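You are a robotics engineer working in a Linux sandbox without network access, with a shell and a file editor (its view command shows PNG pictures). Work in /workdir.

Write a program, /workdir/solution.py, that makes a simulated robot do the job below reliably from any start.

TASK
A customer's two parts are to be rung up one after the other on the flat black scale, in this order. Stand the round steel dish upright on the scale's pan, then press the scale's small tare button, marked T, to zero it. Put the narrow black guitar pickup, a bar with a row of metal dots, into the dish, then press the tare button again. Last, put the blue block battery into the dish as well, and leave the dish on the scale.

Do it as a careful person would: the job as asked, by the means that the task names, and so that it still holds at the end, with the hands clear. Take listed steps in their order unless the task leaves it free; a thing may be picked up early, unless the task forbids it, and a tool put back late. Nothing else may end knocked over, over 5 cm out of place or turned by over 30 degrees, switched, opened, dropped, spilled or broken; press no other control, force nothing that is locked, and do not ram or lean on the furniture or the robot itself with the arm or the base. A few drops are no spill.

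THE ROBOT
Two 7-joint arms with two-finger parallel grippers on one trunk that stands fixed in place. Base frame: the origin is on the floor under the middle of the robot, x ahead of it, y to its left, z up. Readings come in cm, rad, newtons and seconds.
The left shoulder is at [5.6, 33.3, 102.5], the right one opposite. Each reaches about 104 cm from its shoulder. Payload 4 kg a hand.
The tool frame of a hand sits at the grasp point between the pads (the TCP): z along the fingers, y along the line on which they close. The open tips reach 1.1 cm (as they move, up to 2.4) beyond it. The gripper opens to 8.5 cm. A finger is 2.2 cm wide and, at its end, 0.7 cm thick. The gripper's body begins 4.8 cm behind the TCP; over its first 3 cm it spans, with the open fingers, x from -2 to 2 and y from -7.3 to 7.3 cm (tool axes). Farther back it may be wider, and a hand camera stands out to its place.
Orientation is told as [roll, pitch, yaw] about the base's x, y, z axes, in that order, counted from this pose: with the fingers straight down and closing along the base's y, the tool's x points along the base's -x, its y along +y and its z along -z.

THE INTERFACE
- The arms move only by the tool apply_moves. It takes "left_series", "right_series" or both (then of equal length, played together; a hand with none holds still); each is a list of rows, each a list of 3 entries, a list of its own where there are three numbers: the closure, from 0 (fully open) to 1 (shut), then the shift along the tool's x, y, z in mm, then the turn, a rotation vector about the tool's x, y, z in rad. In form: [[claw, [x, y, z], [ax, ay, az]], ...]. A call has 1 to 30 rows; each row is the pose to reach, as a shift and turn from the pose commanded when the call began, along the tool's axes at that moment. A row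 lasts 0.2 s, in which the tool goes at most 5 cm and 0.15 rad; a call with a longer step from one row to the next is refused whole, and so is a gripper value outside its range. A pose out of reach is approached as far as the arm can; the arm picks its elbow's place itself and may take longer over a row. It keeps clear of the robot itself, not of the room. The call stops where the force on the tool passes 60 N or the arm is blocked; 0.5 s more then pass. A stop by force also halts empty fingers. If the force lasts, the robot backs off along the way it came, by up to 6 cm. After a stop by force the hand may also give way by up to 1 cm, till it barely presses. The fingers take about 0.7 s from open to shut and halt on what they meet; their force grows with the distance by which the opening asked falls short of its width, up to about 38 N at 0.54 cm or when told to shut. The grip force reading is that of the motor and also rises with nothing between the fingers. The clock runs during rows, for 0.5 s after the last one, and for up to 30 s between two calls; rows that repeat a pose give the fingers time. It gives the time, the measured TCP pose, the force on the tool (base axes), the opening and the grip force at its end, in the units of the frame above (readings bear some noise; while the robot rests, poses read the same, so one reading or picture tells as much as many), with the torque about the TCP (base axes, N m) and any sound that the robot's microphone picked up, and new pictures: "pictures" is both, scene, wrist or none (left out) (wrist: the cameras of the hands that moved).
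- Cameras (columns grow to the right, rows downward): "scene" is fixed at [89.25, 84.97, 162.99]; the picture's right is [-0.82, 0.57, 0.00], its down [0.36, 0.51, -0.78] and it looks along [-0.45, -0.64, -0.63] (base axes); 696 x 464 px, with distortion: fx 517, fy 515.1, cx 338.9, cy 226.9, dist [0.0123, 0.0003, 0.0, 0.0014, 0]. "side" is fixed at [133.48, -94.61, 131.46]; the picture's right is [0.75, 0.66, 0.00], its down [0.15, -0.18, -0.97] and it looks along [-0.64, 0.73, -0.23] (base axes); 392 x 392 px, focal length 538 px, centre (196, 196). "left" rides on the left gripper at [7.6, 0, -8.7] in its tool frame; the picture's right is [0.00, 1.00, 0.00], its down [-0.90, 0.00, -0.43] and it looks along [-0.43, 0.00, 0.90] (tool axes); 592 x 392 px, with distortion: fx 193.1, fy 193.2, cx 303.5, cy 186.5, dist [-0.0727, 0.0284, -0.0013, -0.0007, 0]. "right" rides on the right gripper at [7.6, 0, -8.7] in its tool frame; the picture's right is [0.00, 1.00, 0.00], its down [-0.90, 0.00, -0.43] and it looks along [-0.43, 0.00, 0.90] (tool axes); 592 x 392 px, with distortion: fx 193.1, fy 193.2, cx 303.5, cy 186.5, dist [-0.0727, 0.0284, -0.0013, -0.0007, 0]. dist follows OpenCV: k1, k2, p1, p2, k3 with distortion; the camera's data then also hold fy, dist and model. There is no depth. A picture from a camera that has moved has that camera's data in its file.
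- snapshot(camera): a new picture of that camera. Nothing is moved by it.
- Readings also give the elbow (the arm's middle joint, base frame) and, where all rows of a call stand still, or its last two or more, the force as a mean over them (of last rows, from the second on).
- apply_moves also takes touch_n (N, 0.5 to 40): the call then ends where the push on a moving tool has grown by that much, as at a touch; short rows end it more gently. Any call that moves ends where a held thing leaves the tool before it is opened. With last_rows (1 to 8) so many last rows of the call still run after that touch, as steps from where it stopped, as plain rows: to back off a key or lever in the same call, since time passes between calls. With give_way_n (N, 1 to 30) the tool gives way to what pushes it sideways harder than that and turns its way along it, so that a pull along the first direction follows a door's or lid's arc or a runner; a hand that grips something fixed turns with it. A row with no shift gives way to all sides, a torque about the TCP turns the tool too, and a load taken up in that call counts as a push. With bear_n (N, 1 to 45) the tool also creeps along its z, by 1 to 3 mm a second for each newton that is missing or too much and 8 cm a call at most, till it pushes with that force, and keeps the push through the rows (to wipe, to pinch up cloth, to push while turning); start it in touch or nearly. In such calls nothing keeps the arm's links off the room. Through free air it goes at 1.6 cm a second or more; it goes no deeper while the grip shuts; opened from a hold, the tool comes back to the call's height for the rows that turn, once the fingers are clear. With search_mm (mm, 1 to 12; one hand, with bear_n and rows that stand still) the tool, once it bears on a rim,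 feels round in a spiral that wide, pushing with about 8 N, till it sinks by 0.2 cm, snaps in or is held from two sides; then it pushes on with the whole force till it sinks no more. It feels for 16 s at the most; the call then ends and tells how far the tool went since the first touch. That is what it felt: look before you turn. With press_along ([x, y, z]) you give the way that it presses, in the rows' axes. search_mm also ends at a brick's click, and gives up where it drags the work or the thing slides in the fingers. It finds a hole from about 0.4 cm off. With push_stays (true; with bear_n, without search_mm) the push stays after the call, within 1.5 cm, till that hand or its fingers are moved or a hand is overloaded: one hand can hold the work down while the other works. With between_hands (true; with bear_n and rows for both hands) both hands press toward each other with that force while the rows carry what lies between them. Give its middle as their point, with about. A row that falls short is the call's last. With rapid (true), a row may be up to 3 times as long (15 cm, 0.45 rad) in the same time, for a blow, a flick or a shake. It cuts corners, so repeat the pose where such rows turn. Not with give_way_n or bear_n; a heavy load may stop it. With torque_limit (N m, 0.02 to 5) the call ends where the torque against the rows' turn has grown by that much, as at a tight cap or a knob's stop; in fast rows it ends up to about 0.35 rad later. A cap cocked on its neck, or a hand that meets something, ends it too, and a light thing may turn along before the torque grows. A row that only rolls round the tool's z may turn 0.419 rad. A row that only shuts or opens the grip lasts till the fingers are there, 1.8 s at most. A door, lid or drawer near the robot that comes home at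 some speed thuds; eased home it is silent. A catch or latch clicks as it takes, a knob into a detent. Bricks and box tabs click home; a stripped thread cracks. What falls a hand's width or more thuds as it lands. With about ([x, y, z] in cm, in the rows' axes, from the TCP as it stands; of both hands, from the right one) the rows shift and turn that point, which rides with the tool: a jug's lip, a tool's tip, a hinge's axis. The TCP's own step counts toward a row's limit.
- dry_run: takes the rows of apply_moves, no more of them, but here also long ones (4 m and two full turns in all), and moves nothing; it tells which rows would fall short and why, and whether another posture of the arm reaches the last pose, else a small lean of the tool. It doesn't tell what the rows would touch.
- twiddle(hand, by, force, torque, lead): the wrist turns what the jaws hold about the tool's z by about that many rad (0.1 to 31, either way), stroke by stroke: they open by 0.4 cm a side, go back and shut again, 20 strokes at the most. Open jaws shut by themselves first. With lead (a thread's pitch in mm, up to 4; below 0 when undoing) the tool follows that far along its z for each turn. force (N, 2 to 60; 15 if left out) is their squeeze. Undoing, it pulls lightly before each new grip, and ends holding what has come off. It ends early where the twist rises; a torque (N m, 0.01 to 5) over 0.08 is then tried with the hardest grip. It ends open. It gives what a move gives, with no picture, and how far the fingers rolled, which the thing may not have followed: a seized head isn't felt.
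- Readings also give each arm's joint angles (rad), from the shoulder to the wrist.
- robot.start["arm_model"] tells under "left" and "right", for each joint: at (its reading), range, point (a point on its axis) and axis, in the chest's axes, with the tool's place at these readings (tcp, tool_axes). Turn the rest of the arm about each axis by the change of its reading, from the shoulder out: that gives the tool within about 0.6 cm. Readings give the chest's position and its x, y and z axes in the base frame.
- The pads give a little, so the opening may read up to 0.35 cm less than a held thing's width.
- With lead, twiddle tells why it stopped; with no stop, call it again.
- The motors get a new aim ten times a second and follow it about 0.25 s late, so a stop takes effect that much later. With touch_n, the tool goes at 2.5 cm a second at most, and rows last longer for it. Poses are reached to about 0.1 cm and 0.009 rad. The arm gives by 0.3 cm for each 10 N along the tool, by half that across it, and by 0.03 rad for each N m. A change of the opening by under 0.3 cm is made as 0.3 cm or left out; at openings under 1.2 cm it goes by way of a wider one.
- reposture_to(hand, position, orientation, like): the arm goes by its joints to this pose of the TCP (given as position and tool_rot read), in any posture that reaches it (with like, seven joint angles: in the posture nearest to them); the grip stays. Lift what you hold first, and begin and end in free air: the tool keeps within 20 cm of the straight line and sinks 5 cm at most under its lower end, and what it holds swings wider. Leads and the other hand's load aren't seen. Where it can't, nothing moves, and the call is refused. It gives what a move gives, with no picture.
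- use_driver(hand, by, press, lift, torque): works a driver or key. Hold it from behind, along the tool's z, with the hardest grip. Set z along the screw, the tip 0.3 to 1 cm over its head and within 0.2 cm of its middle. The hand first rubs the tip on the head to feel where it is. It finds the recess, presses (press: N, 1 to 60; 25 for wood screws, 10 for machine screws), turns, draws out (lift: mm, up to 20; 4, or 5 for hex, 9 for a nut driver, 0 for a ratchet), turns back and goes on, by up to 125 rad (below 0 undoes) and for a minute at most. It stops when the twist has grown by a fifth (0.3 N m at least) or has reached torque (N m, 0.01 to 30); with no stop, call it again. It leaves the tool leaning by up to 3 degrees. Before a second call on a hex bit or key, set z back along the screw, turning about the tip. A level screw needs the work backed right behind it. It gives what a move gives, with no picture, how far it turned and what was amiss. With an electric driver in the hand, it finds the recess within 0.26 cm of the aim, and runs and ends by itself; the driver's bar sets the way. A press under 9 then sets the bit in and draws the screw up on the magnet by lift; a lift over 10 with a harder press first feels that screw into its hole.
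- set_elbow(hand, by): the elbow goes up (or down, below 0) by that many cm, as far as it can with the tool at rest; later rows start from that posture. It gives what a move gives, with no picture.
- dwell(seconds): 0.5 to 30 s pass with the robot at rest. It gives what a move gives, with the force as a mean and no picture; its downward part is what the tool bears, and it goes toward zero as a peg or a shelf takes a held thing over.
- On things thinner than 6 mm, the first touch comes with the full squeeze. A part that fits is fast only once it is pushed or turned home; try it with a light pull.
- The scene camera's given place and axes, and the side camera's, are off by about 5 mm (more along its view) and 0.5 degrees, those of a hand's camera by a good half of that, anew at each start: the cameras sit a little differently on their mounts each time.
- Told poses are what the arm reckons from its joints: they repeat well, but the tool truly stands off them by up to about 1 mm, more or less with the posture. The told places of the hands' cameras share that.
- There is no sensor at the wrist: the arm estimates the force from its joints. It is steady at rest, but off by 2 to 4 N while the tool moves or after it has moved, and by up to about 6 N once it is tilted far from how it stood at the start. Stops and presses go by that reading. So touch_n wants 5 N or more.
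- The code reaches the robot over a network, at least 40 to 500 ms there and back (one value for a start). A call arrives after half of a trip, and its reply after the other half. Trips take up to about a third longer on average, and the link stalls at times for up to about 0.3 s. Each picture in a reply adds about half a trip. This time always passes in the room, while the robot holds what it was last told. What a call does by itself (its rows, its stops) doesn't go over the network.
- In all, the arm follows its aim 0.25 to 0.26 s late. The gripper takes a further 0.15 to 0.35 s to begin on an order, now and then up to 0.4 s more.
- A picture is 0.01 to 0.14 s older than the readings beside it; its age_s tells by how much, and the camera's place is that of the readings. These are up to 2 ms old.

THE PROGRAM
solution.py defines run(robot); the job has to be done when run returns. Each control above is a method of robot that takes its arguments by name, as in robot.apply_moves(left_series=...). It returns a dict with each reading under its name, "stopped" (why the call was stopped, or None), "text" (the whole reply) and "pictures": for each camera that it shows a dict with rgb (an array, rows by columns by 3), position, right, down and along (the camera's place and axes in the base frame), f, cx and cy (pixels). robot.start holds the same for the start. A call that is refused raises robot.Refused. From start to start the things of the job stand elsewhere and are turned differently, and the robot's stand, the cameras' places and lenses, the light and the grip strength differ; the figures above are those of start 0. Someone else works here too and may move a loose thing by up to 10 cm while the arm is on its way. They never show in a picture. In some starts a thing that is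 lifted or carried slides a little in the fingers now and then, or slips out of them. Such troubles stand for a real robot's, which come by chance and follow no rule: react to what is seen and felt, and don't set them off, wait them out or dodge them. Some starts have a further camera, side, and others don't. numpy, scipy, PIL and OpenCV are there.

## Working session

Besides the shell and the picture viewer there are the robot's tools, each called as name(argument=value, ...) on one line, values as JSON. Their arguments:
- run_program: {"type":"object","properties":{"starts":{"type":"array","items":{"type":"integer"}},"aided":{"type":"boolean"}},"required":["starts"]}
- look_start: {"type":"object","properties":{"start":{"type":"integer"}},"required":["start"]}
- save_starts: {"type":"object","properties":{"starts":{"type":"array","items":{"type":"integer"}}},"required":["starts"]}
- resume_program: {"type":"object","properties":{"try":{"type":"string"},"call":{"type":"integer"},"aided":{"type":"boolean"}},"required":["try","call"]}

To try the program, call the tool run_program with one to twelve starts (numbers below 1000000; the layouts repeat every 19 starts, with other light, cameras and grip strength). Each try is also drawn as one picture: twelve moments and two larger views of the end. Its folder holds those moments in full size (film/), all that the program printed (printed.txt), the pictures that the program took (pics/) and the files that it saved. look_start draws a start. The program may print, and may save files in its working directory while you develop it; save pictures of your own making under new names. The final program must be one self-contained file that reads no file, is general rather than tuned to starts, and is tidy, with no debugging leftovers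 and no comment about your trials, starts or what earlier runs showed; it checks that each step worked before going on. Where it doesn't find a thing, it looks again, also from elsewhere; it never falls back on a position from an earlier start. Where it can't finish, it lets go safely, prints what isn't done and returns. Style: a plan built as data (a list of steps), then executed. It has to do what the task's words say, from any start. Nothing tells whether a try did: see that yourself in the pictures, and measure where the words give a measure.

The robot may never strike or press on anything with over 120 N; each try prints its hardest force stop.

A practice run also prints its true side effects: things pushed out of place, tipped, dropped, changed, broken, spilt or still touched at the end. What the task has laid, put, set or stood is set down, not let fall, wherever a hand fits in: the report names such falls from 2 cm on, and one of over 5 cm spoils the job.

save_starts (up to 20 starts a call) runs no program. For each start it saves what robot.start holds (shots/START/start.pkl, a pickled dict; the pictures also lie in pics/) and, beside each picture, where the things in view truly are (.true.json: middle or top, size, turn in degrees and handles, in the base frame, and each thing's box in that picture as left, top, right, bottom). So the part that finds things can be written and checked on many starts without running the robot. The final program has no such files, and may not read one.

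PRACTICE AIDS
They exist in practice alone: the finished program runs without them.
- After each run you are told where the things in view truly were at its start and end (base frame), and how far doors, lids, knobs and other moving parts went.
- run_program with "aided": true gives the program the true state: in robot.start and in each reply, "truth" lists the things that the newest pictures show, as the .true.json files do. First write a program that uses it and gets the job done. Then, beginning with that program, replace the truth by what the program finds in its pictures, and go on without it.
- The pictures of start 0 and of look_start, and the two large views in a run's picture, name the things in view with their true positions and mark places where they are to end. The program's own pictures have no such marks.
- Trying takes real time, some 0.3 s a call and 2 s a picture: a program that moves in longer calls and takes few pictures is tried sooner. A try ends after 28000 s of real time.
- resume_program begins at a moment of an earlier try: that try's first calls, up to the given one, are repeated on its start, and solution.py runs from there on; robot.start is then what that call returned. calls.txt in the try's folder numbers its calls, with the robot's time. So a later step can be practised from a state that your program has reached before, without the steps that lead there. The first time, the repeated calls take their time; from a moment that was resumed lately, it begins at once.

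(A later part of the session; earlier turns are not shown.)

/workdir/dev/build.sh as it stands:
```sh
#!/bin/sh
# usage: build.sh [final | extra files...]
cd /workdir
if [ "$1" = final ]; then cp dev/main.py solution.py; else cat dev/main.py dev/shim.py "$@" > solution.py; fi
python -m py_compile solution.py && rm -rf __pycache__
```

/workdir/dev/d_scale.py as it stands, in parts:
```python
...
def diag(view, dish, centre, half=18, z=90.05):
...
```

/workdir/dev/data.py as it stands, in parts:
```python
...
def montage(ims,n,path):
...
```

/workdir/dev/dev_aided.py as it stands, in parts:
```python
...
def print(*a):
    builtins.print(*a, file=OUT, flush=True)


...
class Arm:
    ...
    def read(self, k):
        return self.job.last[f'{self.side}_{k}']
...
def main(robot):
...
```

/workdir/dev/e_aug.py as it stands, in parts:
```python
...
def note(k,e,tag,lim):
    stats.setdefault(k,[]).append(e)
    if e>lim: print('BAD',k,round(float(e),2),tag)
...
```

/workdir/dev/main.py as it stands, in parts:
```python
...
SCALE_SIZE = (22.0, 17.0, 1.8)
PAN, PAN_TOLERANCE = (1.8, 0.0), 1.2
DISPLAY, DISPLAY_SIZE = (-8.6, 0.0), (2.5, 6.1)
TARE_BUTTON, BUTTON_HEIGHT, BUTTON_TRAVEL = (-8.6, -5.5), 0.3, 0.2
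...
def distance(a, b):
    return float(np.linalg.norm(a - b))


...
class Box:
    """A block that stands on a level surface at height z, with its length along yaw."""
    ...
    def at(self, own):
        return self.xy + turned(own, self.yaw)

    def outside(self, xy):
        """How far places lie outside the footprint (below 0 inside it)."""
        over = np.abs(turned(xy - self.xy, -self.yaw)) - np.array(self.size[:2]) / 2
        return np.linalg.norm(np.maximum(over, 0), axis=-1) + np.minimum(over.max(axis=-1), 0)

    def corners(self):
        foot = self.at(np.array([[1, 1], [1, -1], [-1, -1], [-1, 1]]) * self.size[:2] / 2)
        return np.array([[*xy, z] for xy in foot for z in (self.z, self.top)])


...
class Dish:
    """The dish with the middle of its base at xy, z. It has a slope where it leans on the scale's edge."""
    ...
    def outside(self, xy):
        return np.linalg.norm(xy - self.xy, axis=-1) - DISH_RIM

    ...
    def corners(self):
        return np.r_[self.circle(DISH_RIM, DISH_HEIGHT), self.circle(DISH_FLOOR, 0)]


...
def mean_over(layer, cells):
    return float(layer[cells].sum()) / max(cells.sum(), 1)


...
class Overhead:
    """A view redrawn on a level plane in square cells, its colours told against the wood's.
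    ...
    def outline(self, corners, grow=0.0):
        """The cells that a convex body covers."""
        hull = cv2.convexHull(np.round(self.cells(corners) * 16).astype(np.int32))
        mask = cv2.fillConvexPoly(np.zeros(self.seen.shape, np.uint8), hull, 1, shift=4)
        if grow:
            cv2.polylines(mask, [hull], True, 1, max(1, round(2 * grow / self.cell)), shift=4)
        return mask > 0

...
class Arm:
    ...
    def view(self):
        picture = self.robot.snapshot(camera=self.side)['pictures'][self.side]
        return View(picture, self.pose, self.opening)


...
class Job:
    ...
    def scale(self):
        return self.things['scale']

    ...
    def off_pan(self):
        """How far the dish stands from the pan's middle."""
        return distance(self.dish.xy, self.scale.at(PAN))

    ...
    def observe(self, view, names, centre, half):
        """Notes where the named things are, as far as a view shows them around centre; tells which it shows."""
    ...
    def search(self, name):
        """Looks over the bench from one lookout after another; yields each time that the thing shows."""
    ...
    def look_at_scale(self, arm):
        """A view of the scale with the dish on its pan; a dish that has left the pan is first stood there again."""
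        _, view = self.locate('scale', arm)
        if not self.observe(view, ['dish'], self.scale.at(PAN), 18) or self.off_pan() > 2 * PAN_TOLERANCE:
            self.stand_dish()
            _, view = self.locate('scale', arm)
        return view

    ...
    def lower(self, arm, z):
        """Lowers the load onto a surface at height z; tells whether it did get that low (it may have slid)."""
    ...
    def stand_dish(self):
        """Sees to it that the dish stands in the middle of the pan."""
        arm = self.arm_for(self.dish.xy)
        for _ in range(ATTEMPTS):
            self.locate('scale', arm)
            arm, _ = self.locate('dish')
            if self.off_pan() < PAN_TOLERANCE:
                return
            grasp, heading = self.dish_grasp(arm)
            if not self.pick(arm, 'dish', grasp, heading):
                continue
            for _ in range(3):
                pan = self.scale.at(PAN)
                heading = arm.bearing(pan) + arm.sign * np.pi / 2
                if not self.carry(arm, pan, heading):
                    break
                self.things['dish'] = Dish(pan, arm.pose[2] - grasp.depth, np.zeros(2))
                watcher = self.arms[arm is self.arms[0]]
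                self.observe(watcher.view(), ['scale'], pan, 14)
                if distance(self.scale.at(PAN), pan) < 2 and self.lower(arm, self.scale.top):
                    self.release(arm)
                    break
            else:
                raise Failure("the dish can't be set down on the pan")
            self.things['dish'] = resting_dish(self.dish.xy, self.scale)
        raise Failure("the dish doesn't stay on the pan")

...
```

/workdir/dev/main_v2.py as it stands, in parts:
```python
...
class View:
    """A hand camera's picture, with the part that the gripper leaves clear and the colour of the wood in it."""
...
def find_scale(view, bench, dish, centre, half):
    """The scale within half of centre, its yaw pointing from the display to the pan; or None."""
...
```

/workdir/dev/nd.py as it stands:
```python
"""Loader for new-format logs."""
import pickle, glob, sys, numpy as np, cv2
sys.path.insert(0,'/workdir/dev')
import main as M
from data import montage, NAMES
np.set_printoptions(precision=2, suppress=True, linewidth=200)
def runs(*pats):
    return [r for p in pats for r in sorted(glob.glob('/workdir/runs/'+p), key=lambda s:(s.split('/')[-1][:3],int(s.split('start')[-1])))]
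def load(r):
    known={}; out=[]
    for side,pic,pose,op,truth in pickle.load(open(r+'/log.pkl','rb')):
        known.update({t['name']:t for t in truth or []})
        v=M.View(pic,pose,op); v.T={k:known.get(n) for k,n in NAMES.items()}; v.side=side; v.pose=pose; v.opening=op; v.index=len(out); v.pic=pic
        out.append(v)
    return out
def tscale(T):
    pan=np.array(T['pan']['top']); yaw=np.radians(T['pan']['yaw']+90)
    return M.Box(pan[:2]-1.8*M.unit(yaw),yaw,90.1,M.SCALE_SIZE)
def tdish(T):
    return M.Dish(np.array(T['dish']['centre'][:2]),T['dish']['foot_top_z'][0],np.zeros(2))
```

```bash
cd /workdir; python - <<'EOF'
s=open('dev/main.py').read()
for old,new in [
 ("PAN, PAN_TOLERANCE = (1.8, 0.0), 1.2\n","PAN, PAN_TOLERANCE = (1.8, 0.0), 1.4\n"),
 ("self.off_pan() > 2 * PAN_TOLERANCE:","self.off_pan() > PAN_TOLERANCE + 1:"),
 ("""                watcher = self.arms[arm is self.arms[0]]
                self.observe(watcher.view(), ['scale'], pan, 14)
                if distance(self.scale.at(PAN), pan) < 2 and self.lower(arm, self.scale.top):
""","""                watcher = self.arms[arm is self.arms[0]]    # its view is rough, but shows if the scale was moved
                self.observe(watcher.view(), ['scale'], pan, 14)
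                if distance(self.scale.at(PAN), pan) < 3 and self.lower(arm, self.scale.top):
""")]:
    assert s.count(old)==1
    s=s.replace(old,new)
open('dev/main.py','w').write(s)
EOF
awk 'length>120' dev/main.py; cat dev/e_aug.py | head -70
```

```text
"""Finders on logged views under other exposure, cast, blur and grain."""
import sys; sys.path.insert(0,'dev')
from nd import *
import re, time
rng=np.random.default_rng(int(sys.argv[1]))
def aug(v,par):
    g,cast,blur,noise=par
    rgb=v.pic['rgb'].astype(np.float32)*g*cast
    if blur>0.2: rgb=cv2.GaussianBlur(rgb,(0,0),blur)
    rgb=np.clip(rgb+rng.normal(0,noise,rgb.shape),0,255).astype(np.uint8)
    w=M.View({**v.pic,'rgb':rgb},v.pose,v.opening); w.T=v.T; w.index=v.index; w.pose=v.pose; w.opening=v.opening; w.side=v.side
    return w
def tpart(T,n): return np.array(T[n]['centre'][:2])
stats={}
def note(k,e,tag,lim):
    stats.setdefault(k,[]).append(e)
    if e>lim: print('BAD',k,round(float(e),2),tag)
for r in runs(*sys.argv[2:]):
    V=load(r)
    par={}
    for side,v in zip(('left','right'),V[:2]):
        target=rng.choice([80,95,195,212]) if int(sys.argv[1]) else v.wood_light
        par[side]=(target/v.wood_light, np.exp(rng.normal(0,0.04,3)), rng.uniform(0,0.8), rng.uniform(0,4)) if int(sys.argv[1]) else (1,1,0,0)
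    V=[aug(v,par[v.side]) for v in V]
    b=M.find_bench(V[:2],90.1); s=tscale(V[0].T)
    note('bench',np.abs(b.xy-s.xy-[6.2,12.8]).max(),(r[-11:],b.xy-s.xy,b.size[1],[round(v.wood_light) for v in V[:2]]),2.5)
    b=M.Box(s.xy+[6.2,13.2],0,90.1,(42,138,0))
    for v in V:
        tag=(r[-11:],v.index,round(v.wood_light)); T=v.T; s=tscale(T); d=tdish(T)
        if T['dish']['tilt']>1 or abs(d.z-90.1)>0.2 and abs(d.z-91.9)>0.2: continue
        down=abs(v.pose[4]-.445)<.02 and v.opening>8
        c=v.eye[:2]; home=v.pose[2]>110
        if not down: continue
        if np.linalg.norm(c-s.xy)<8 or (home and v.side=='right' and v.index<2):
            f=M.find_scale(v,b,None if home else d,s.xy+rng.uniform(-3,3,2),18)
            note('scale',9 if f is None else np.linalg.norm(f.at(M.TARE_BUTTON)-s.at(M.TARE_BUTTON)),tag,1.3)
            if f is not None and abs(v.pose[2]-106)<.3 and np.linalg.norm(v.pose[:2]+9.5*M.unit(v.pose[3])-s.xy)<1.2:
                t=M.text_length(v,f); stats.setdefault('text',[]).append(t)
        if np.linalg.norm(c-d.xy)<7 or v.index==0:
            f=M.find_dish(v,b,s,d.xy+rng.uniform(-3,3,2),18)
            note('dish',9 if f is None else np.linalg.norm(f.xy-d.xy),tag,1.3)
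        for n in ('pickup','battery'):
            if np.linalg.norm(c-tpart(T,n))<6 or v.index==1:
                f=M.find_part(v,n,b,s,d,tpart(T,n)+rng.uniform(-3,3,2),18)
                note(n,9 if f is None else np.linalg.norm(f.xy-tpart(T,n)),tag,1.5)
for k,e in stats.items():
    e=np.array(e)
    if k=='text': print(k,np.unique(e.round(1),return_counts=True))
    else: print(k,len(e),'med %.2f p95 %.2f'%(np.median(e),np.percentile(e,95)))
```

```bash
cd /workdir; (python dev/e_aug.py 5 '010*' '025*' | tail -14) & (python dev/e_aug.py 6 '011*' '013*' | tail -14); wait; sh dev/build.sh
```

```text
BAD pickup 2.15 ('011_start12', 22, 207)
BAD pickup 3.02 ('011_start19', 22, 206)
BAD battery 9.0 ('011_start23', 1, 186)
BAD bench 8.3 ('011_start26', array([6. , 4.5]), np.float64(120.0), [94, 192])
BAD scale 9.0 ('011_start28', 22, 202)
BAD bench 9.51 ('013_start26', array([6.02, 3.29]), np.float64(117.55661170852875), [187, 100])
bench 15 med 0.70 p95 8.66
dish 77 med 0.31 p95 0.60
scale 164 med 0.26 p95 0.56
pickup 63 med 0.36 p95 1.09
battery 46 med 0.22 p95 0.63
text (array([2.8, 2.9, 3. , 3.1, 3.8, 3.9, 4. , 4.1, 4.2, 4.7, 4.8, 4.9, 5. , 5.1]), array([ 2, 18, 26,  2,  1,  4, 12,  5,  6,  3,  3,  9, 14,  1]))
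BAD scale 9.0 ('010_start11', 9, 205)
BAD scale 9.0 ('010_start11', 10, 203)
BAD scale 9.0 ('010_start11', 15, 214)
BAD scale 9.0 ('010_start11', 16, 208)
BAD scale 9.0 ('010_start11', 17, 197)
BAD scale 9.0 ('010_start11', 23, 211)
BAD battery 9.0 ('025_start42', 1, 98)
BAD pickup 3.28 ('025_start45', 24, 97)
bench 18 med 0.70 p95 3.02
dish 90 med 0.27 p95 0.48
scale 218 med 0.29 p95 9.00
pickup 78 med 0.39 p95 0.81
battery 53 med 0.35 p95 0.89
text (array([2.9, 3. , 3.1, 3.9, 4. , 4.1, 4.2, 4.8, 4.9, 5. , 5.1]), array([23, 38,  1,  8, 14, 10, 11,  4,  9, 15,  4]))
```

run_program(starts=[4009,4010,4011,4012,4013,4014,4015,4016,4017,4018,4019,4020])

```text
start 4009: the program ran to its end; ended at 171 s after 90 calls; force stops 0; side effects: none; picture: runs/026_start4009/film.png
truly, at the start (base frame, cm): steel parts dish middle [62.6, 49.3, 92.2], turned -168.0 degrees; kitchen scale pan top [69.8, 5.0, 91.9], turned -90.0 degrees; kitchen scale tare button middle [59.4, -0.5, 92.0], slid to -0.0 (shut 0.0, open 0.2); spare guitar pickup middle [71.0, -14.8, 90.9], turned -15.0 degrees; block battery middle [71.3, -36.4, 92.5], turned 145.0 degrees; kitchen scale middle [68.0, 5.0, 91.0], turned -90.0 degrees
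truly, at the end (base frame, cm): steel parts dish middle [69.6, 4.7, 94.0], turned 148.0 degrees; kitchen scale pan top [69.8, 5.0, 91.9], turned -90.0 degrees; kitchen scale tare button middle [59.4, -0.5, 92.0], slid to -0.0 (shut 0.0, open 0.2); spare guitar pickup middle [68.4, 6.7, 94.1], turned 31.0 degrees; block battery middle [71.1, 2.7, 95.7], turned -149.0 degrees; kitchen scale middle [68.0, 5.0, 91.0], turned -90.0 degrees
truly, parts that move: kitchen scale tare button slides from 0 (shut) to 2 (open) mm: -0 at the start, -0 to 1.5 on the way, -0 at the end; white jig wire turns from -8 (shut) to 22 (open) degrees: 12 at the start, 12 to 12 on the way, 12 at the end
Done: both parts are in the dish on the scale, which was tared before each.

start 4010: the program ran to its end; ended at 187 s after 102 calls; force stops 0; side effects: none; picture: runs/026_start4010/film.png
truly, at the start (base frame, cm): steel parts dish middle [64.6, 22.3, 92.2], turned -160.0 degrees; kitchen scale pan top [69.8, 0.0, 91.9], turned -90.0 degrees; kitchen scale tare button middle [59.4, -5.5, 92.0], slid to -0.0 (shut 0.0, open 0.2); spare guitar pickup middle [75.0, -17.5, 90.9], turned 31.0 degrees; block battery middle [60.2, -46.7, 92.5], turned 114.0 degrees; kitchen scale middle [68.0, 0.0, 91.0], turned -90.0 degrees
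truly, at the end (base frame, cm): steel parts dish middle [70.3, 0.4, 94.0], turned -171.0 degrees; kitchen scale pan top [69.8, 0.0, 91.9], turned -90.0 degrees; kitchen scale tare button middle [59.4, -5.5, 92.0], slid to -0.0 (shut 0.0, open 0.2); spare guitar pickup middle [69.3, 1.8, 94.1], turned 27.0 degrees; block battery middle [71.4, -2.1, 95.7], turned -152.0 degrees; loose guitar neck middle [82.4, 51.5, 91.2], turned -89.0 degrees
truly, parts that move: kitchen scale tare button slides from 0 (shut) to 2 (open) mm: -0 at the start, -0 to 1.5 on the way, -0 at the end; white jig wire turns from -8 (shut) to 22 (open) degrees: 12 at the start, 12 to 12 on the way, 12 at the end
Done: both parts are in the dish on the scale, which was tared before each.

start 4011: the program ran to its end; ended at 158 s after 89 calls; force stops 0; side effects: none; picture: runs/026_start4011/film.png
truly, at the start (base frame, cm): steel parts dish middle [54.8, 25.8, 92.2], turned 8.0 degrees; kitchen scale pan top [64.8, -5.0, 91.9], turned -90.0 degrees; kitchen scale tare button middle [54.4, -10.5, 92.0], slid to -0.0 (shut 0.0, open 0.2); spare guitar pickup middle [60.6, -19.6, 90.9], turned 45.0 degrees; block battery middle [72.4, -40.9, 92.5], turned -39.0 degrees; kitchen scale middle [63.0, -5.0, 91.0], turned -90.0 degrees
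truly, at the end (base frame, cm): steel parts dish middle [64.7, -5.4, 94.0], turned -20.0 degrees; kitchen scale pan top [64.8, -5.0, 91.9], turned -90.0 degrees; kitchen scale tare button middle [54.4, -10.5, 92.0], slid to -0.0 (shut 0.0, open 0.2); spare guitar pickup middle [63.7, -4.2, 94.1], turned 24.0 degrees; block battery middle [66.3, -8.1, 95.7], turned 25.0 degrees; loose guitar neck middle [77.4, 46.5, 91.2], turned -89.0 degrees; kitchen scale middle [63.0, -5.0, 91.0], turned -90.0 degrees; sanding block middle [83.0, -25.0, 91.6], turned -18.0 degrees; white jig wire middle [84.9, 21.3, 92.0], turned to 12.0 degrees (shut -8.0, open 22.0); potentiometer wiring jig middle [86.5, 25.0, 91.6], turned -81.0 degrees
truly, parts that move: kitchen scale tare button slides from 0 (shut) to 2 (open) mm: -0 at the start, -0 to 1.5 on the way, -0 at the end; white jig wire turns from -8 (shut) to 22 (open) degrees: 12 at the start, 12 to 12 on the way, 12 at the end
Done: both parts are in the dish on the scale, which was tared before each.

start 4012: the program ran to its end; ended at 187 s after 100 calls; force stops 0; side effects: none; picture: runs/026_start4012/film.png
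truly, at the start (base frame, cm): steel parts dish middle [68.1, 21.3, 92.2], turned -35.0 degrees; kitchen scale pan top [74.8, -5.0, 91.9], turned -90.0 degrees; kitchen scale tare button middle [64.4, -10.5, 92.0], slid to -0.0 (shut 0.0, open 0.2); spare guitar pickup middle [76.0, -44.8, 90.9], turned 7.0 degrees; block battery middle [66.4, -28.5, 92.5], turned -7.0 degrees
truly, at the end (base frame, cm): steel parts dish middle [75.3, -5.1, 94.0], turned -45.0 degrees; kitchen scale pan top [74.8, -5.0, 91.9], turned -90.0 degrees; kitchen scale tare button middle [64.4, -10.5, 92.0], slid to -0.0 (shut 0.0, open 0.2); spare guitar pickup middle [74.3, -3.2, 94.1], turned 22.0 degrees; block battery middle [76.2, -7.6, 95.7], turned 22.0 degrees; kitchen scale middle [73.0, -5.0, 91.0], turned -90.0 degrees
truly, parts that move: kitchen scale tare button slides from 0 (shut) to 2 (open) mm: -0 at the start, -0 to 1.5 on the way, -0 at the end; white jig wire turns from -8 (shut) to 22 (open) degrees: 12 at the start, 12 to 12 on the way, 12 at the end
Done: both parts are in the dish on the scale, which was tared before each.

start 4013: the program ran to its end; ended at 195 s after 100 calls; force stops 0; side effects: none; picture: runs/026_start4013/film.png
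truly, at the start (base frame, cm): steel parts dish middle [68.4, 47.4, 92.2], turned -95.0 degrees; kitchen scale pan top [69.8, 0.0, 91.9], turned -90.0 degrees; kitchen scale tare button middle [59.4, -5.5, 92.0], slid to -0.0 (shut 0.0, open 0.2); spare guitar pickup middle [63.4, -31.5, 90.9], turned -163.0 degrees; block battery middle [56.8, -20.2, 92.5], turned -78.0 degrees; kitchen scale middle [68.0, 0.0, 91.0], turned -90.0 degrees
truly, at the end (base frame, cm): steel parts dish middle [69.7, -0.4, 94.0], turned -138.0 degrees; kitchen scale pan top [69.8, 0.0, 91.9], turned -90.0 degrees; kitchen scale tare button middle [59.4, -5.5, 92.0], slid to -0.0 (shut 0.0, open 0.2); spare guitar pickup middle [68.4, 1.4, 94.1], turned -153.0 degrees; block battery middle [70.9, -2.5, 95.7], turned -153.0 degrees; loose guitar neck middle [82.4, 51.5, 91.2], turned -89.0 degrees
truly, parts that move: kitchen scale tare button slides from 0 (shut) to 2 (open) mm: -0 at the start, -0 to 1.5 on the way, -0 at the end; white jig wire turns from -8 (shut) to 22 (open) degrees: 12 at the start, 12 to 12 on the way, 12 at the end
Done: both parts are in the dish on the scale, which was tared before each.

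start 4014: the program ran to its end; ended at 192 s after 107 calls; force stops 0; side effects: none; picture: runs/026_start4014/film.png
truly, at the start (base frame, cm): steel parts dish middle [64.9, 28.2, 92.2], turned 129.0 degrees; kitchen scale pan top [69.8, -5.0, 91.9], turned -90.0 degrees; kitchen scale tare button middle [59.4, -10.5, 92.0], slid to -0.0 (shut 0.0, open 0.2); spare guitar pickup middle [59.0, -32.3, 90.9], turned -69.0 degrees; block battery middle [78.4, -23.9, 92.5], turned -64.0 degrees; kitchen scale middle [68.0, -5.0, 91.0], turned -90.0 degrees
truly, at the end (base frame, cm): steel parts dish middle [70.3, -4.8, 94.0], turned 107.0 degrees; kitchen scale pan top [69.8, -5.0, 91.9], turned -90.0 degrees; kitchen scale tare button middle [59.4, -10.5, 92.0], slid to -0.0 (shut 0.0, open 0.2); spare guitar pickup middle [69.3, -3.0, 94.1], turned 23.0 degrees; block battery middle [71.3, -7.1, 95.7], turned -66.0 degrees; kitchen scale middle [68.0, -5.0, 91.0], turned -90.0 degrees; loose guitar neck middle [82.4, 46.5, 91.2], turned -89.0 degrees
truly, parts that move: kitchen scale tare button slides from 0 (shut) to 2 (open) mm: -0 at the start, -0 to 1.6 on the way, -0 at the end; white jig wire turns from -8 (shut) to 22 (open) degrees: 12 at the start, 12 to 12 on the way, 12 at the end; guitar polish bottle trigger turns from 0 (shut) to 20 (open) degrees: -0 at the start, -0 to -0 on the way, -0 at the end
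Done: both parts are in the dish on the scale, which was tared before each.

start 4015: the program ran to its end; ended at 175 s after 99 calls; force stops 0; side effects: none; picture: runs/026_start4015/film.png
truly, at the start (base frame, cm): steel parts dish middle [64.6, 30.0, 92.2], turned -170.0 degrees; kitchen scale pan top [69.8, 0.0, 91.9], turned -90.0 degrees; kitchen scale tare button middle [59.4, -5.5, 92.0], slid to -0.0 (shut 0.0, open 0.2); spare guitar pickup middle [76.4, -31.6, 90.9], turned -69.0 degrees; block battery middle [67.6, -31.2, 92.5], turned 166.0 degrees; kitchen scale middle [68.0, 0.0, 91.0], turned -90.0 degrees
truly, at the end (base frame, cm): steel parts dish middle [69.9, 0.0, 94.0], turned 166.0 degrees; kitchen scale pan top [69.8, 0.0, 91.9], turned -90.0 degrees; kitchen scale tare button middle [59.4, -5.5, 92.0], slid to -0.0 (shut 0.0, open 0.2); spare guitar pickup middle [68.8, 1.8, 94.1], turned 27.0 degrees; block battery middle [71.0, -2.4, 95.7], turned -153.0 degrees; loose guitar neck middle [82.4, 51.5, 91.2], turned -89.0 degrees
truly, parts that move: kitchen scale tare button slides from 0 (shut) to 2 (open) mm: -0 at the start, -0 to 1.6 on the way, -0 at the end; white jig wire turns from -8 (shut) to 22 (open) degrees: 12 at the start, 12 to 12 on the way, 12 at the end
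Done: both parts are in the dish on the scale, which was tared before each.

start 4016: the program ran to its end; ended at 160 s after 91 calls; force stops 0; side effects: none; picture: runs/026_start4016/film.png
truly, at the start (base frame, cm): steel parts dish middle [57.3, 32.8, 92.2], turned 157.0 degrees; kitchen scale pan top [64.8, -5.0, 91.9], turned -90.0 degrees; kitchen scale tare button middle [54.4, -10.5, 92.0], slid to -0.0 (shut 0.0, open 0.2); spare guitar pickup middle [71.7, -39.6, 90.9], turned -159.0 degrees; block battery middle [61.2, -45.1, 92.5], turned -154.0 degrees; kitchen scale middle [63.0, -5.0, 91.0], turned -90.0 degrees
truly, at the end (base frame, cm): steel parts dish middle [65.2, -4.9, 94.0], turned 124.0 degrees; kitchen scale pan top [64.8, -5.0, 91.9], turned -90.0 degrees; kitchen scale tare button middle [54.4, -10.5, 92.0], slid to -0.0 (shut 0.0, open 0.2); spare guitar pickup middle [64.0, -3.4, 94.1], turned -155.0 degrees; block battery middle [66.2, -7.6, 95.7], turned -155.0 degrees; loose guitar neck middle [77.4, 46.5, 91.2], turned -89.0 degrees; kitchen scale middle [63.0, -5.0, 91.0], turned -90.0 degrees; sanding block middle [83.0, -25.0, 91.6], turned -18.0 degrees; white jig wire middle [84.9, 21.3, 92.0], turned to 12.0 degrees (shut -8.0, open 22.0); potentiometer wiring jig middle [86.5, 25.0, 91.6], turned -81.0 degrees
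truly, parts that move: kitchen scale tare button slides from 0 (shut) to 2 (open) mm: -0 at the start, -0 to 1.5 on the way, -0 at the end; white jig wire turns from -8 (shut) to 22 (open) degrees: 12 at the start, 12 to 12 on the way, 12 at the end
Done: both parts are in the dish on the scale, which was tared before each.

start 4017: the program ran to its end; ended at 163 s after 91 calls; force stops 0; side effects: none; picture: runs/026_start4017/film.png
truly, at the start (base frame, cm): steel parts dish middle [62.3, 46.8, 92.2], turned -27.0 degrees; kitchen scale pan top [69.8, 5.0, 91.9], turned -90.0 degrees; kitchen scale tare button middle [59.4, -0.5, 92.0], slid to -0.0 (shut 0.0, open 0.2); spare guitar pickup middle [56.8, -10.5, 90.9], turned -128.0 degrees; block battery middle [68.7, -23.4, 92.5], turned -122.0 degrees; kitchen scale middle [68.0, 5.0, 91.0], turned -90.0 degrees
truly, at the end (base frame, cm): steel parts dish middle [69.9, 5.1, 94.0], turned -63.0 degrees; kitchen scale pan top [69.8, 5.0, 91.9], turned -90.0 degrees; kitchen scale tare button middle [59.4, -0.5, 92.0], slid to -0.0 (shut 0.0, open 0.2); spare guitar pickup middle [68.5, 6.8, 94.1], turned -149.0 degrees; block battery middle [71.8, 3.3, 95.7], turned -149.0 degrees; kitchen scale middle [68.0, 5.0, 91.0], turned -90.0 degrees
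truly, parts that move: kitchen scale tare button slides from 0 (shut) to 2 (open) mm: -0 at the start, -0 to 1.5 on the way, -0 at the end; white jig wire turns from -8 (shut) to 22 (open) degrees: 12 at the start, 12 to 12 on the way, 12 at the end
Done: both parts are in the dish on the scale, which was tared before each.

start 4018: the program ran to its end; ended at 171 s after 89 calls; force stops 0; side effects: none; picture: runs/026_start4018/film.png
truly, at the start (base frame, cm): steel parts dish middle [61.4, 40.0, 92.2], turned 27.0 degrees; kitchen scale pan top [69.8, 0.0, 91.9], turned -90.0 degrees; kitchen scale tare button middle [59.4, -5.5, 92.0], slid to -0.0 (shut 0.0, open 0.2); spare guitar pickup middle [57.3, -25.5, 90.9], turned -4.0 degrees; block battery middle [71.8, -13.7, 92.5], turned 134.0 degrees; kitchen scale middle [68.0, 0.0, 91.0], turned -90.0 degrees
truly, at the end (base frame, cm): steel parts dish middle [69.9, -0.7, 94.0], turned -6.0 degrees; kitchen scale pan top [69.8, 0.0, 91.9], turned -90.0 degrees; kitchen scale tare button middle [59.4, -5.5, 92.0], slid to -0.0 (shut 0.0, open 0.2); spare guitar pickup middle [68.8, 1.3, 94.1], turned 27.0 degrees; block battery middle [71.0, -3.0, 95.7], turned -153.0 degrees; loose guitar neck middle [82.4, 51.5, 91.2], turned -89.0 degrees
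truly, parts that move: kitchen scale tare button slides from 0 (shut) to 2 (open) mm: -0 at the start, -0 to 1.5 on the way, -0 at the end; white jig wire turns from -8 (shut) to 22 (open) degrees: 12 at the start, 12 to 12 on the way, 12 at the end
Done: both parts are in the dish on the scale, which was tared before each.

start 4019: the program ran to its end; ended at 179 s after 89 calls; force stops 0; side effects: none; picture: runs/026_start4019/film.png
truly, at the start (base frame, cm): steel parts dish middle [70.2, 45.8, 92.2], turned 31.0 degrees; kitchen scale pan top [74.8, 0.0, 91.9], turned -90.0 degrees; kitchen scale tare button middle [64.4, -5.5, 92.0], slid to -0.0 (shut 0.0, open 0.2); spare guitar pickup middle [79.8, -27.5, 90.9], turned 141.0 degrees; block battery middle [66.9, -30.5, 92.5], turned -55.0 degrees
truly, at the end (base frame, cm): steel parts dish middle [74.8, -0.2, 94.0], turned -7.0 degrees; kitchen scale pan top [74.8, 0.0, 91.9], turned -90.0 degrees; kitchen scale tare button middle [64.4, -5.5, 92.0], slid to -0.0 (shut 0.0, open 0.2); spare guitar pickup middle [73.9, 1.5, 94.1], turned -155.0 degrees; block battery middle [76.1, -2.6, 95.7], turned 25.0 degrees
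truly, parts that move: kitchen scale tare button slides from 0 (shut) to 2 (open) mm: -0 at the start, -0 to 1.5 on the way, -0 at the end; white jig wire turns from -8 (shut) to 22 (open) degrees: 12 at the start, 12 to 12 on the way, 12 at the end
Done: both parts are in the dish on the scale, which was tared before each.

start 4020: the program ran to its end; ended at 163 s after 90 calls; force stops 0; side effects: none; picture: runs/026_start4020/film.png
truly, at the start (base frame, cm): steel parts dish middle [68.3, 35.4, 92.2], turned -140.0 degrees; kitchen scale pan top [74.8, 0.0, 91.9], turned -90.0 degrees; kitchen scale tare button middle [64.4, -5.5, 92.0], slid to -0.0 (shut 0.0, open 0.2); spare guitar pickup middle [64.4, -31.2, 90.9], turned 20.0 degrees; block battery middle [82.7, -41.0, 92.5], turned -9.0 degrees; kitchen scale middle [73.0, 0.0, 91.0], turned -90.0 degrees
truly, at the end (base frame, cm): steel parts dish middle [74.7, 0.2, 94.0], turned -167.0 degrees; kitchen scale pan top [74.8, 0.0, 91.9], turned -90.0 degrees; kitchen scale tare button middle [64.4, -5.5, 92.0], slid to -0.0 (shut 0.0, open 0.2); spare guitar pickup middle [73.9, 2.1, 94.1], turned 26.0 degrees; block battery middle [76.0, -2.1, 95.7], turned 26.0 degrees
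truly, parts that move: kitchen scale tare button slides from 0 (shut) to 2 (open) mm: -0 at the start, -0 to 1.4 on the way, -0 at the end; white jig wire turns from -8 (shut) to 22 (open) degrees: 12 at the start, 12 to 12 on the way, 12 at the end
Done: both parts are in the dish on the scale, which was tared before each.
```

```bash
cd /workdir; python dev/brief.py '026*' | sed 's/STOP\[[^]]*\]/ST/g; s/@[0-9]*//g' | cut -c1-260; python - <<'EOF'
s=open('dev/e_aug.py').read()
s=s.replace("            note('scale',9","            if f is None: pickle.dump((v,b,None if home else d,s),open('/tmp/miss_%s_%d.pkl'%(r[-7:].replace('/',''),v.index),'wb')); print(par[v.side])\n            note('scale',9")
open('/tmp/e_aug2.py','w').write(s)
EOF
python /tmp/e_aug2.py 5 '010*' | tail -22 | head -8; ls /tmp/miss*
```

```text
026_start4009 | surve | stand f0.09 pick f1.12 | tare f1.07 click t2.95 | put_i r4.2 f0.04 pick f1.24 t4.00 w+ | tare f0.99 click t2.95 | put_i r24.9 f0.11 pick f1.25 t4.10 w+ | check t4.10
026_start4010 | surve | stand f0.03 pick f1.21 | tare f1.11 click t2.95 | put_i r3.9 f0.08 pick ST DROP no-scal(15) r4.1 f0.03 pick f1.51 t3.90 w+ | tare f0.98 click t2.90 | put_i r31.9 f0.02 pick f1.30 t4.15 w+ | check t4.15
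026_start4011 | surve | stand f0.04 pick f1.56 | tare f1.08 click t3.00 | put_i r2.4 f0.12 pick f1.24 t4.00 w+ | tare f1.01 click t2.95 | put_i r20.7 f0.09 pick f1.22 t4.10 w+ | check t4.10
026_start4012 | surve | stand GONE PICK-NO f0.06 pick f1.09 | tare f1.05 click t2.95 | put_i r9.3 f0.10 pick f1.26 t3.95 w+ | tare f1.01 click t2.95 | put_i r7.6 f0.04 pick f1.28 t4.15 w+ | check t4.15
026_start4013 | surve | stand GONE PICK-NO f0.09 pick f1.31 | tare f1.03 click t2.95 | put_i r4.2 f0.08 pick f1.25 t3.95 w+ | tare f1.00 click t2.95 | put_i no-scal(24) r9.8 f0.05 pick f1.23 t4.15 w+ | check t4.15
026_start4014 | surve | stand f0.03 pick f1.28 | tare f1.12 click t2.95 | put_i r13.0 f0.06 pick ST DROP r3.1 f0.01 pick f2.10 t4.00 w+ | tare f1.01 click t3.00 | put_i no-scal(24) r5.0 f0.02 pick f1.77 t4.20 w+ | check t4.25
026_start4015 | surve | stand f0.07 pick f1.22 | tare f1.00 click t2.95 | put_i r1.2 f0.03 pick ST DROP r1.6 f0.03 pick f1.25 t3.95 w+ | tare f1.00 click t2.95 | put_i r14.9 f0.07 pick f1.23 t4.15 w+ | check t4.10
026_start4016 | surve | stand f0.04 pick f1.44 | tare f1.06 click t2.90 | put_i r7.2 f0.06 pick f1.29 t3.85 w+ | tare f0.98 click t2.90 | put_i r24.5 f0.07 pick f1.19 t4.05 w+ | check t4.10
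026_start4017 | surve | stand f0.09 pick f1.22 | tare f1.14 click t2.95 | put_i no-scal(12) r4.3 f0.06 pick f1.25 t3.95 w+ | tare f0.96 click t2.95 | put_i r16.6 f0.04 pick f2.66 t4.20 w+ | check t4.20
026_start4018 | surve | stand f0.08 pick f1.60 | tare f1.14 click t2.95 | put_i r9.6 f0.06 pick f1.29 t3.95 w+ | tare f1.00 click t3.00 | put_i r1.1 f0.07 pick f1.26 t4.15 w+ | check t4.15
026_start4019 | surve | stand f0.07 pick f1.23 | tare f1.09 click t3.00 | put_i r3.9 f0.04 pick f1.23 t4.00 w+ | tare f1.00 click t3.00 | put_i r14.5 f0.08 pick f1.25 t4.20 w+ | check t4.20
026_start4020 | surve | stand f0.07 pick f1.22 | tare f1.13 click t2.95 | put_i r15.7 f0.04 pick f1.23 t4.00 w+ | tare f1.00 click t2.95 | put_i r24.6 f0.07 pick f1.29 t4.15 w+ | check t4.10
BAD bench 14.51 ('010_start11', array([ 6.02, -1.71]), np.float64(166.55910920642233), [94, 198])
(np.float64(1.3059548663804719), array([1.02, 1.  , 0.92]), 0.04703043642406249, 1.5024072734137706)
BAD scale 9.0 ('010_start11', 1, 198)
BAD pickup 9.0 ('010_start11', 1, 198)
(np.float64(1.3059548663804719), array([1.02, 1.  , 0.92]), 0.04703043642406249, 1.5024072734137706)
BAD scale 9.0 ('010_start11', 9, 205)
(np.float64(1.3059548663804719), array([1.02, 1.  , 0.92]), 0.04703043642406249, 1.5024072734137706)
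BAD scale 9.0 ('010_start11', 10, 203)
/tmp/miss__start8_1.pkl
/tmp/miss__start8_13.pkl
/tmp/miss__start8_14.pkl
/tmp/miss__start8_19.pkl
/tmp/miss__start8_20.pkl
/tmp/miss__start8_21.pkl
/tmp/miss_start11_1.pkl
/tmp/miss_start11_10.pkl
/tmp/miss_start11_15.pkl
/tmp/miss_start11_16.pkl
/tmp/miss_start11_17.pkl
/tmp/miss_start11_23.pkl
/tmp/miss_start11_9.pkl
```

```bash
cd /workdir; cat > /tmp/dm.py <<'EOF'
import sys; sys.path.insert(0,'/workdir/dev')
src=open('/workdir/dev/d_scale.py').read().split("ims=[]")[0]
exec(src)
import importlib.util
spec=importlib.util.spec_from_file_location('old','/workdir/dev/main_v2.py'); O=importlib.util.module_from_spec(spec); sys.modules['old']=O; spec.loader.exec_module(O)
ims=[]
for f in ['_start8_13','_start8_1','start11_9','start11_1']:
    v,b,d,s=pickle.load(open('/tmp/miss_%s.pkl'%f,'rb'))
    print(f,'old',O.find_scale(v,b,d,s.xy,18) is not None,'new',M.find_scale(v,b,d,s.xy,18) is not None, 'clipped share', (v.rgb[:180,:,0]>248).mean().round(2))
    ims.append(diag(v,d,s.xy))
montage(ims,2,'a.png')
EOF
python /tmp/dm.py
python - <<'EOF'
import sys; sys.path.insert(0,'/workdir/dev')
from nd import *
A=[]
for r in runs('009*','01*','02*'):
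    L=pickle.load(open(r+'/log.pkl','rb'))[:2]
    for side,pic,pose,op,_ in L:
        v=M.View(pic,pose,op); A.append((round(v.wood_light),round(v.wood_warmth,2),round(float((v.rgb[:180,:,0]>248).mean()),2),r[-13:],side))
A.sort(); print(len(A)); print(A[:3]); print(A[-6:]); print(sorted(A,key=lambda a:a[2])[-6:]); print(np.percentile([a[1] for a in A],[0,5,50,95,100]))
EOF
```

```text
_start8_13 old False new False clipped share 0.87
13 [68.72  5.42] 1 seen 1.00 body 0.73 around 0.00 [0.08 0.  ] ww 0.52 wl 216
_start8_1 old False new False clipped share 0.51
1 [68.3  4.2] 0 seen 1.00 body 0.79 around 0.00 [0.14 0.  ] ww 0.55 wl 199
start11_9 old False new False clipped share 0.87
9 [73.45  0.5 ] 1 seen 1.00 body 0.59 around 0.00 [0.11 0.  ] ww 0.57 wl 205
start11_1 old False new False clipped share 0.55
1 [104.4  14. ] 170 seen 0.00 body 0.00 around 0.00 [0. 0.] ww 0.47 wl 198
numpy/_core/fromnumeric.py:3860: RuntimeWarning: Mean of empty slice.
  return _methods._mean(a, axis=axis, dtype=dtype,
numpy/_core/_methods.py:144: RuntimeWarning: invalid value encountered in divide
  ret = ret.dtype.type(ret / rcount)
Traceback (most recent call last):
  File "<stdin>", line 5, in <module>
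FileNotFoundError: [Errno 2] No such file or directory: '/workdir/runs/012_start26/log.pkl'
```

View /workdir/view/a.png

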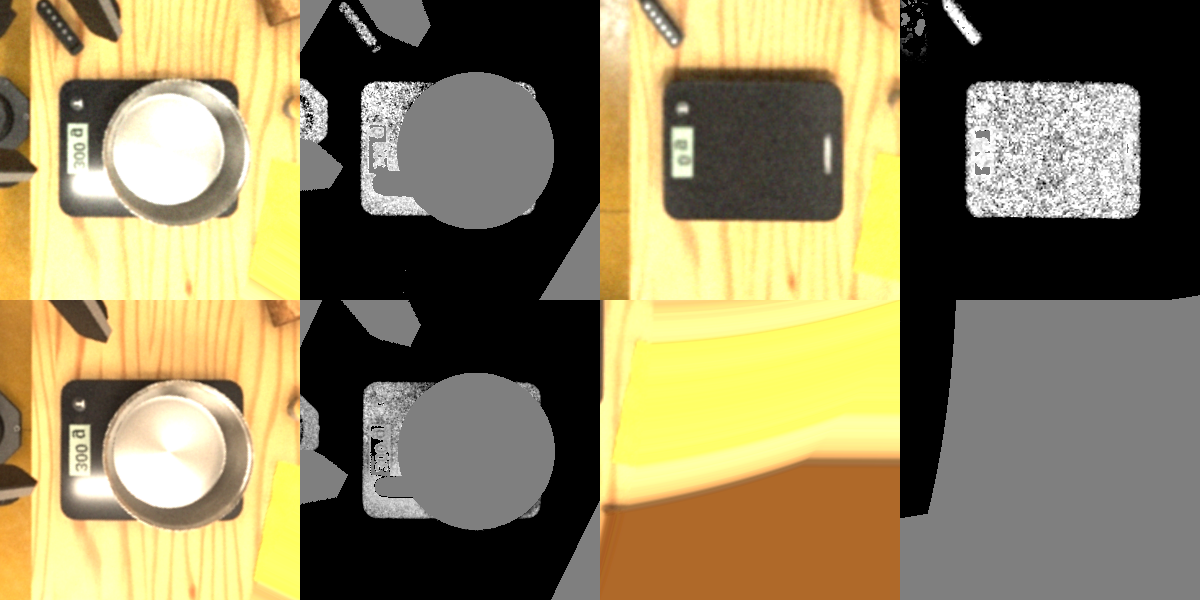

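```bash
cd /workdir; python - <<'EOF'
import sys,os; sys.path.insert(0,'/workdir/dev')
from nd import *
A=[];B=[]
for r in runs('009*','01*','02*'):
    if not os.path.exists(r+'/log.pkl'): continue
    best={}
    for i,(side,pic,pose,op,_) in enumerate(pickle.load(open(r+'/log.pkl','rb'))):
        if abs(pose[4]-.445)>.02: continue
        v=M.View(pic,pose,op); a=(round(float((v.rgb[:180,:,0]>248).mean()),2),round(v.wood_light),round(v.wood_warmth,2),r[-13:],side,i)
        if side not in best or a>best[side]: best[side]=a
    A+=best.values()
A.sort(); print(len(A)); print(*A[-8:],sep='\n'); print(np.percentile([a[1] for a in A],[0,5,50,95,100]),np.percentile([a[2] for a in A],[0,5,50,95,100]))
EOF
```

```text
252
(0.6, 201, 0.64, '/016_start108', 'left', 3)
(0.6, 201, 0.66, '/016_start105', 'right', 9)
(0.6, 202, 0.61, 's/010_start12', 'left', 6)
(0.64, 203, 0.67, '/016_start107', 'right', 15)
(0.64, 207, 0.62, 's/011_start26', 'left', 3)
(0.65, 194, 0.74, 's/010_start11', 'right', 15)
(0.65, 209, 0.62, 's/013_start26', 'left', 3)
(0.69, 207, 0.71, '021_start2010', 'right', 16)
[100. 134. 160. 201. 210.] [0.42 0.47 0.59 0.69 0.8 ]
```

```bash
cd /workdir; cat > /tmp/body.py <<'EOF'
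import sys,os,re; sys.path.insert(0,'/workdir/dev')
from nd import *
from multiprocessing import Pool
def one(r):
    if not os.path.exists(r+'/log.pkl'): return []
    txt=open(r+'/dbg.txt').read(); out=[]
    for v in load(r):
        m=re.search(r'find \(view%d, scale\) -> Box\(\[ *([-\d.]+) +([-\d.]+) *\] y(-?\d+)'%v.index,txt)
        if not m: continue
        s=M.Box(np.array([float(m[1]),float(m[2])]),np.radians(float(m[3])),90.05,M.SCALE_SIZE)
        ds=re.findall(r'dish\) -> Dish\(\[ *([-\d.]+) +([-\d.]+) *\] z([\d.]+)',txt[:m.start()])
        a=M.Overhead(v,s.xy,15,s.top,0.2); known=a.seen&~a.glare
        if ds: known&=~a.outline(M.Dish(np.array(ds[-1][:2],float),float(ds[-1][2]),np.zeros(2)).corners(),0.5)
        gap=s.outside(a.xy); body=known&(gap<-0.5); ring=known&(gap>0.8)&(gap<2)
        out.append((round(M.mean_over(a.grey,body),2),round(float(np.median(a.cool[body])),2),round(float(np.median(a.light[body])),2),round(float(np.percentile(a.light[ring],2)),2),round(M.mean_over(a.grey,ring),2),round(v.wood_light),r[-13:],v.index))
    return out
A=sum(Pool(2).map(one,runs('009*','01*','02*')),[]); A.sort(); print(len(A)); print(*A[:8],sep='\n')
for j,n in enumerate(['grey','cool','light','ring light p2','ring grey']): print(n,np.percentile([a[j] for a in A],[0,1,5,50,95,100]))
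EOF
python /tmp/body.py
```

```text
1746
(np.float64(0.81), 0.58, 0.45, 0.43, np.float64(0.04), 89, 's/015_start40', 45)
(np.float64(0.85), 0.56, 0.3, 0.25, np.float64(0.14), 144, 's/015_start37', 10)
(np.float64(0.86), 0.54, 0.33, 0.22, np.float64(0.19), 137, 's/015_start32', 10)
(np.float64(0.86), 0.54, 0.35, 0.18, np.float64(0.21), 137, 's/014_start32', 10)
(np.float64(0.88), 0.44, 0.39, 0.17, np.float64(0.22), 124, 's/025_start42', 6)
(np.float64(0.92), 0.56, 0.3, 0.67, np.float64(0.0), 180, 's/011_start29', 22)
(np.float64(0.93), 0.46, 0.3, 0.12, np.float64(0.24), 132, '024_start3015', 6)
(np.float64(0.93), 0.46, 0.34, 0.24, np.float64(0.25), 147, 's/010_start11', 6)
grey [0.81 0.94 0.97 0.99 1.   1.  ]
cool [0.44 0.52 0.54 0.58 0.6  0.65]
light [0.19 0.23 0.25 0.37 0.47 0.81]
ring light p2 [0.12 0.15 0.2  0.69 0.82 0.88]
ring grey [0.   0.   0.   0.   0.27 0.34]
```

```bash
cd /workdir; sh dev/build.sh final; cmp solution.py dev/main.py && echo same; awk 'length>120' solution.py; python -m pyflakes solution.py 2>&1 | head; grep -n 'truth\|open(\|pickle\|TODO\|debug' solution.py
```

```text
same
python3.13: No module named pyflakes
```

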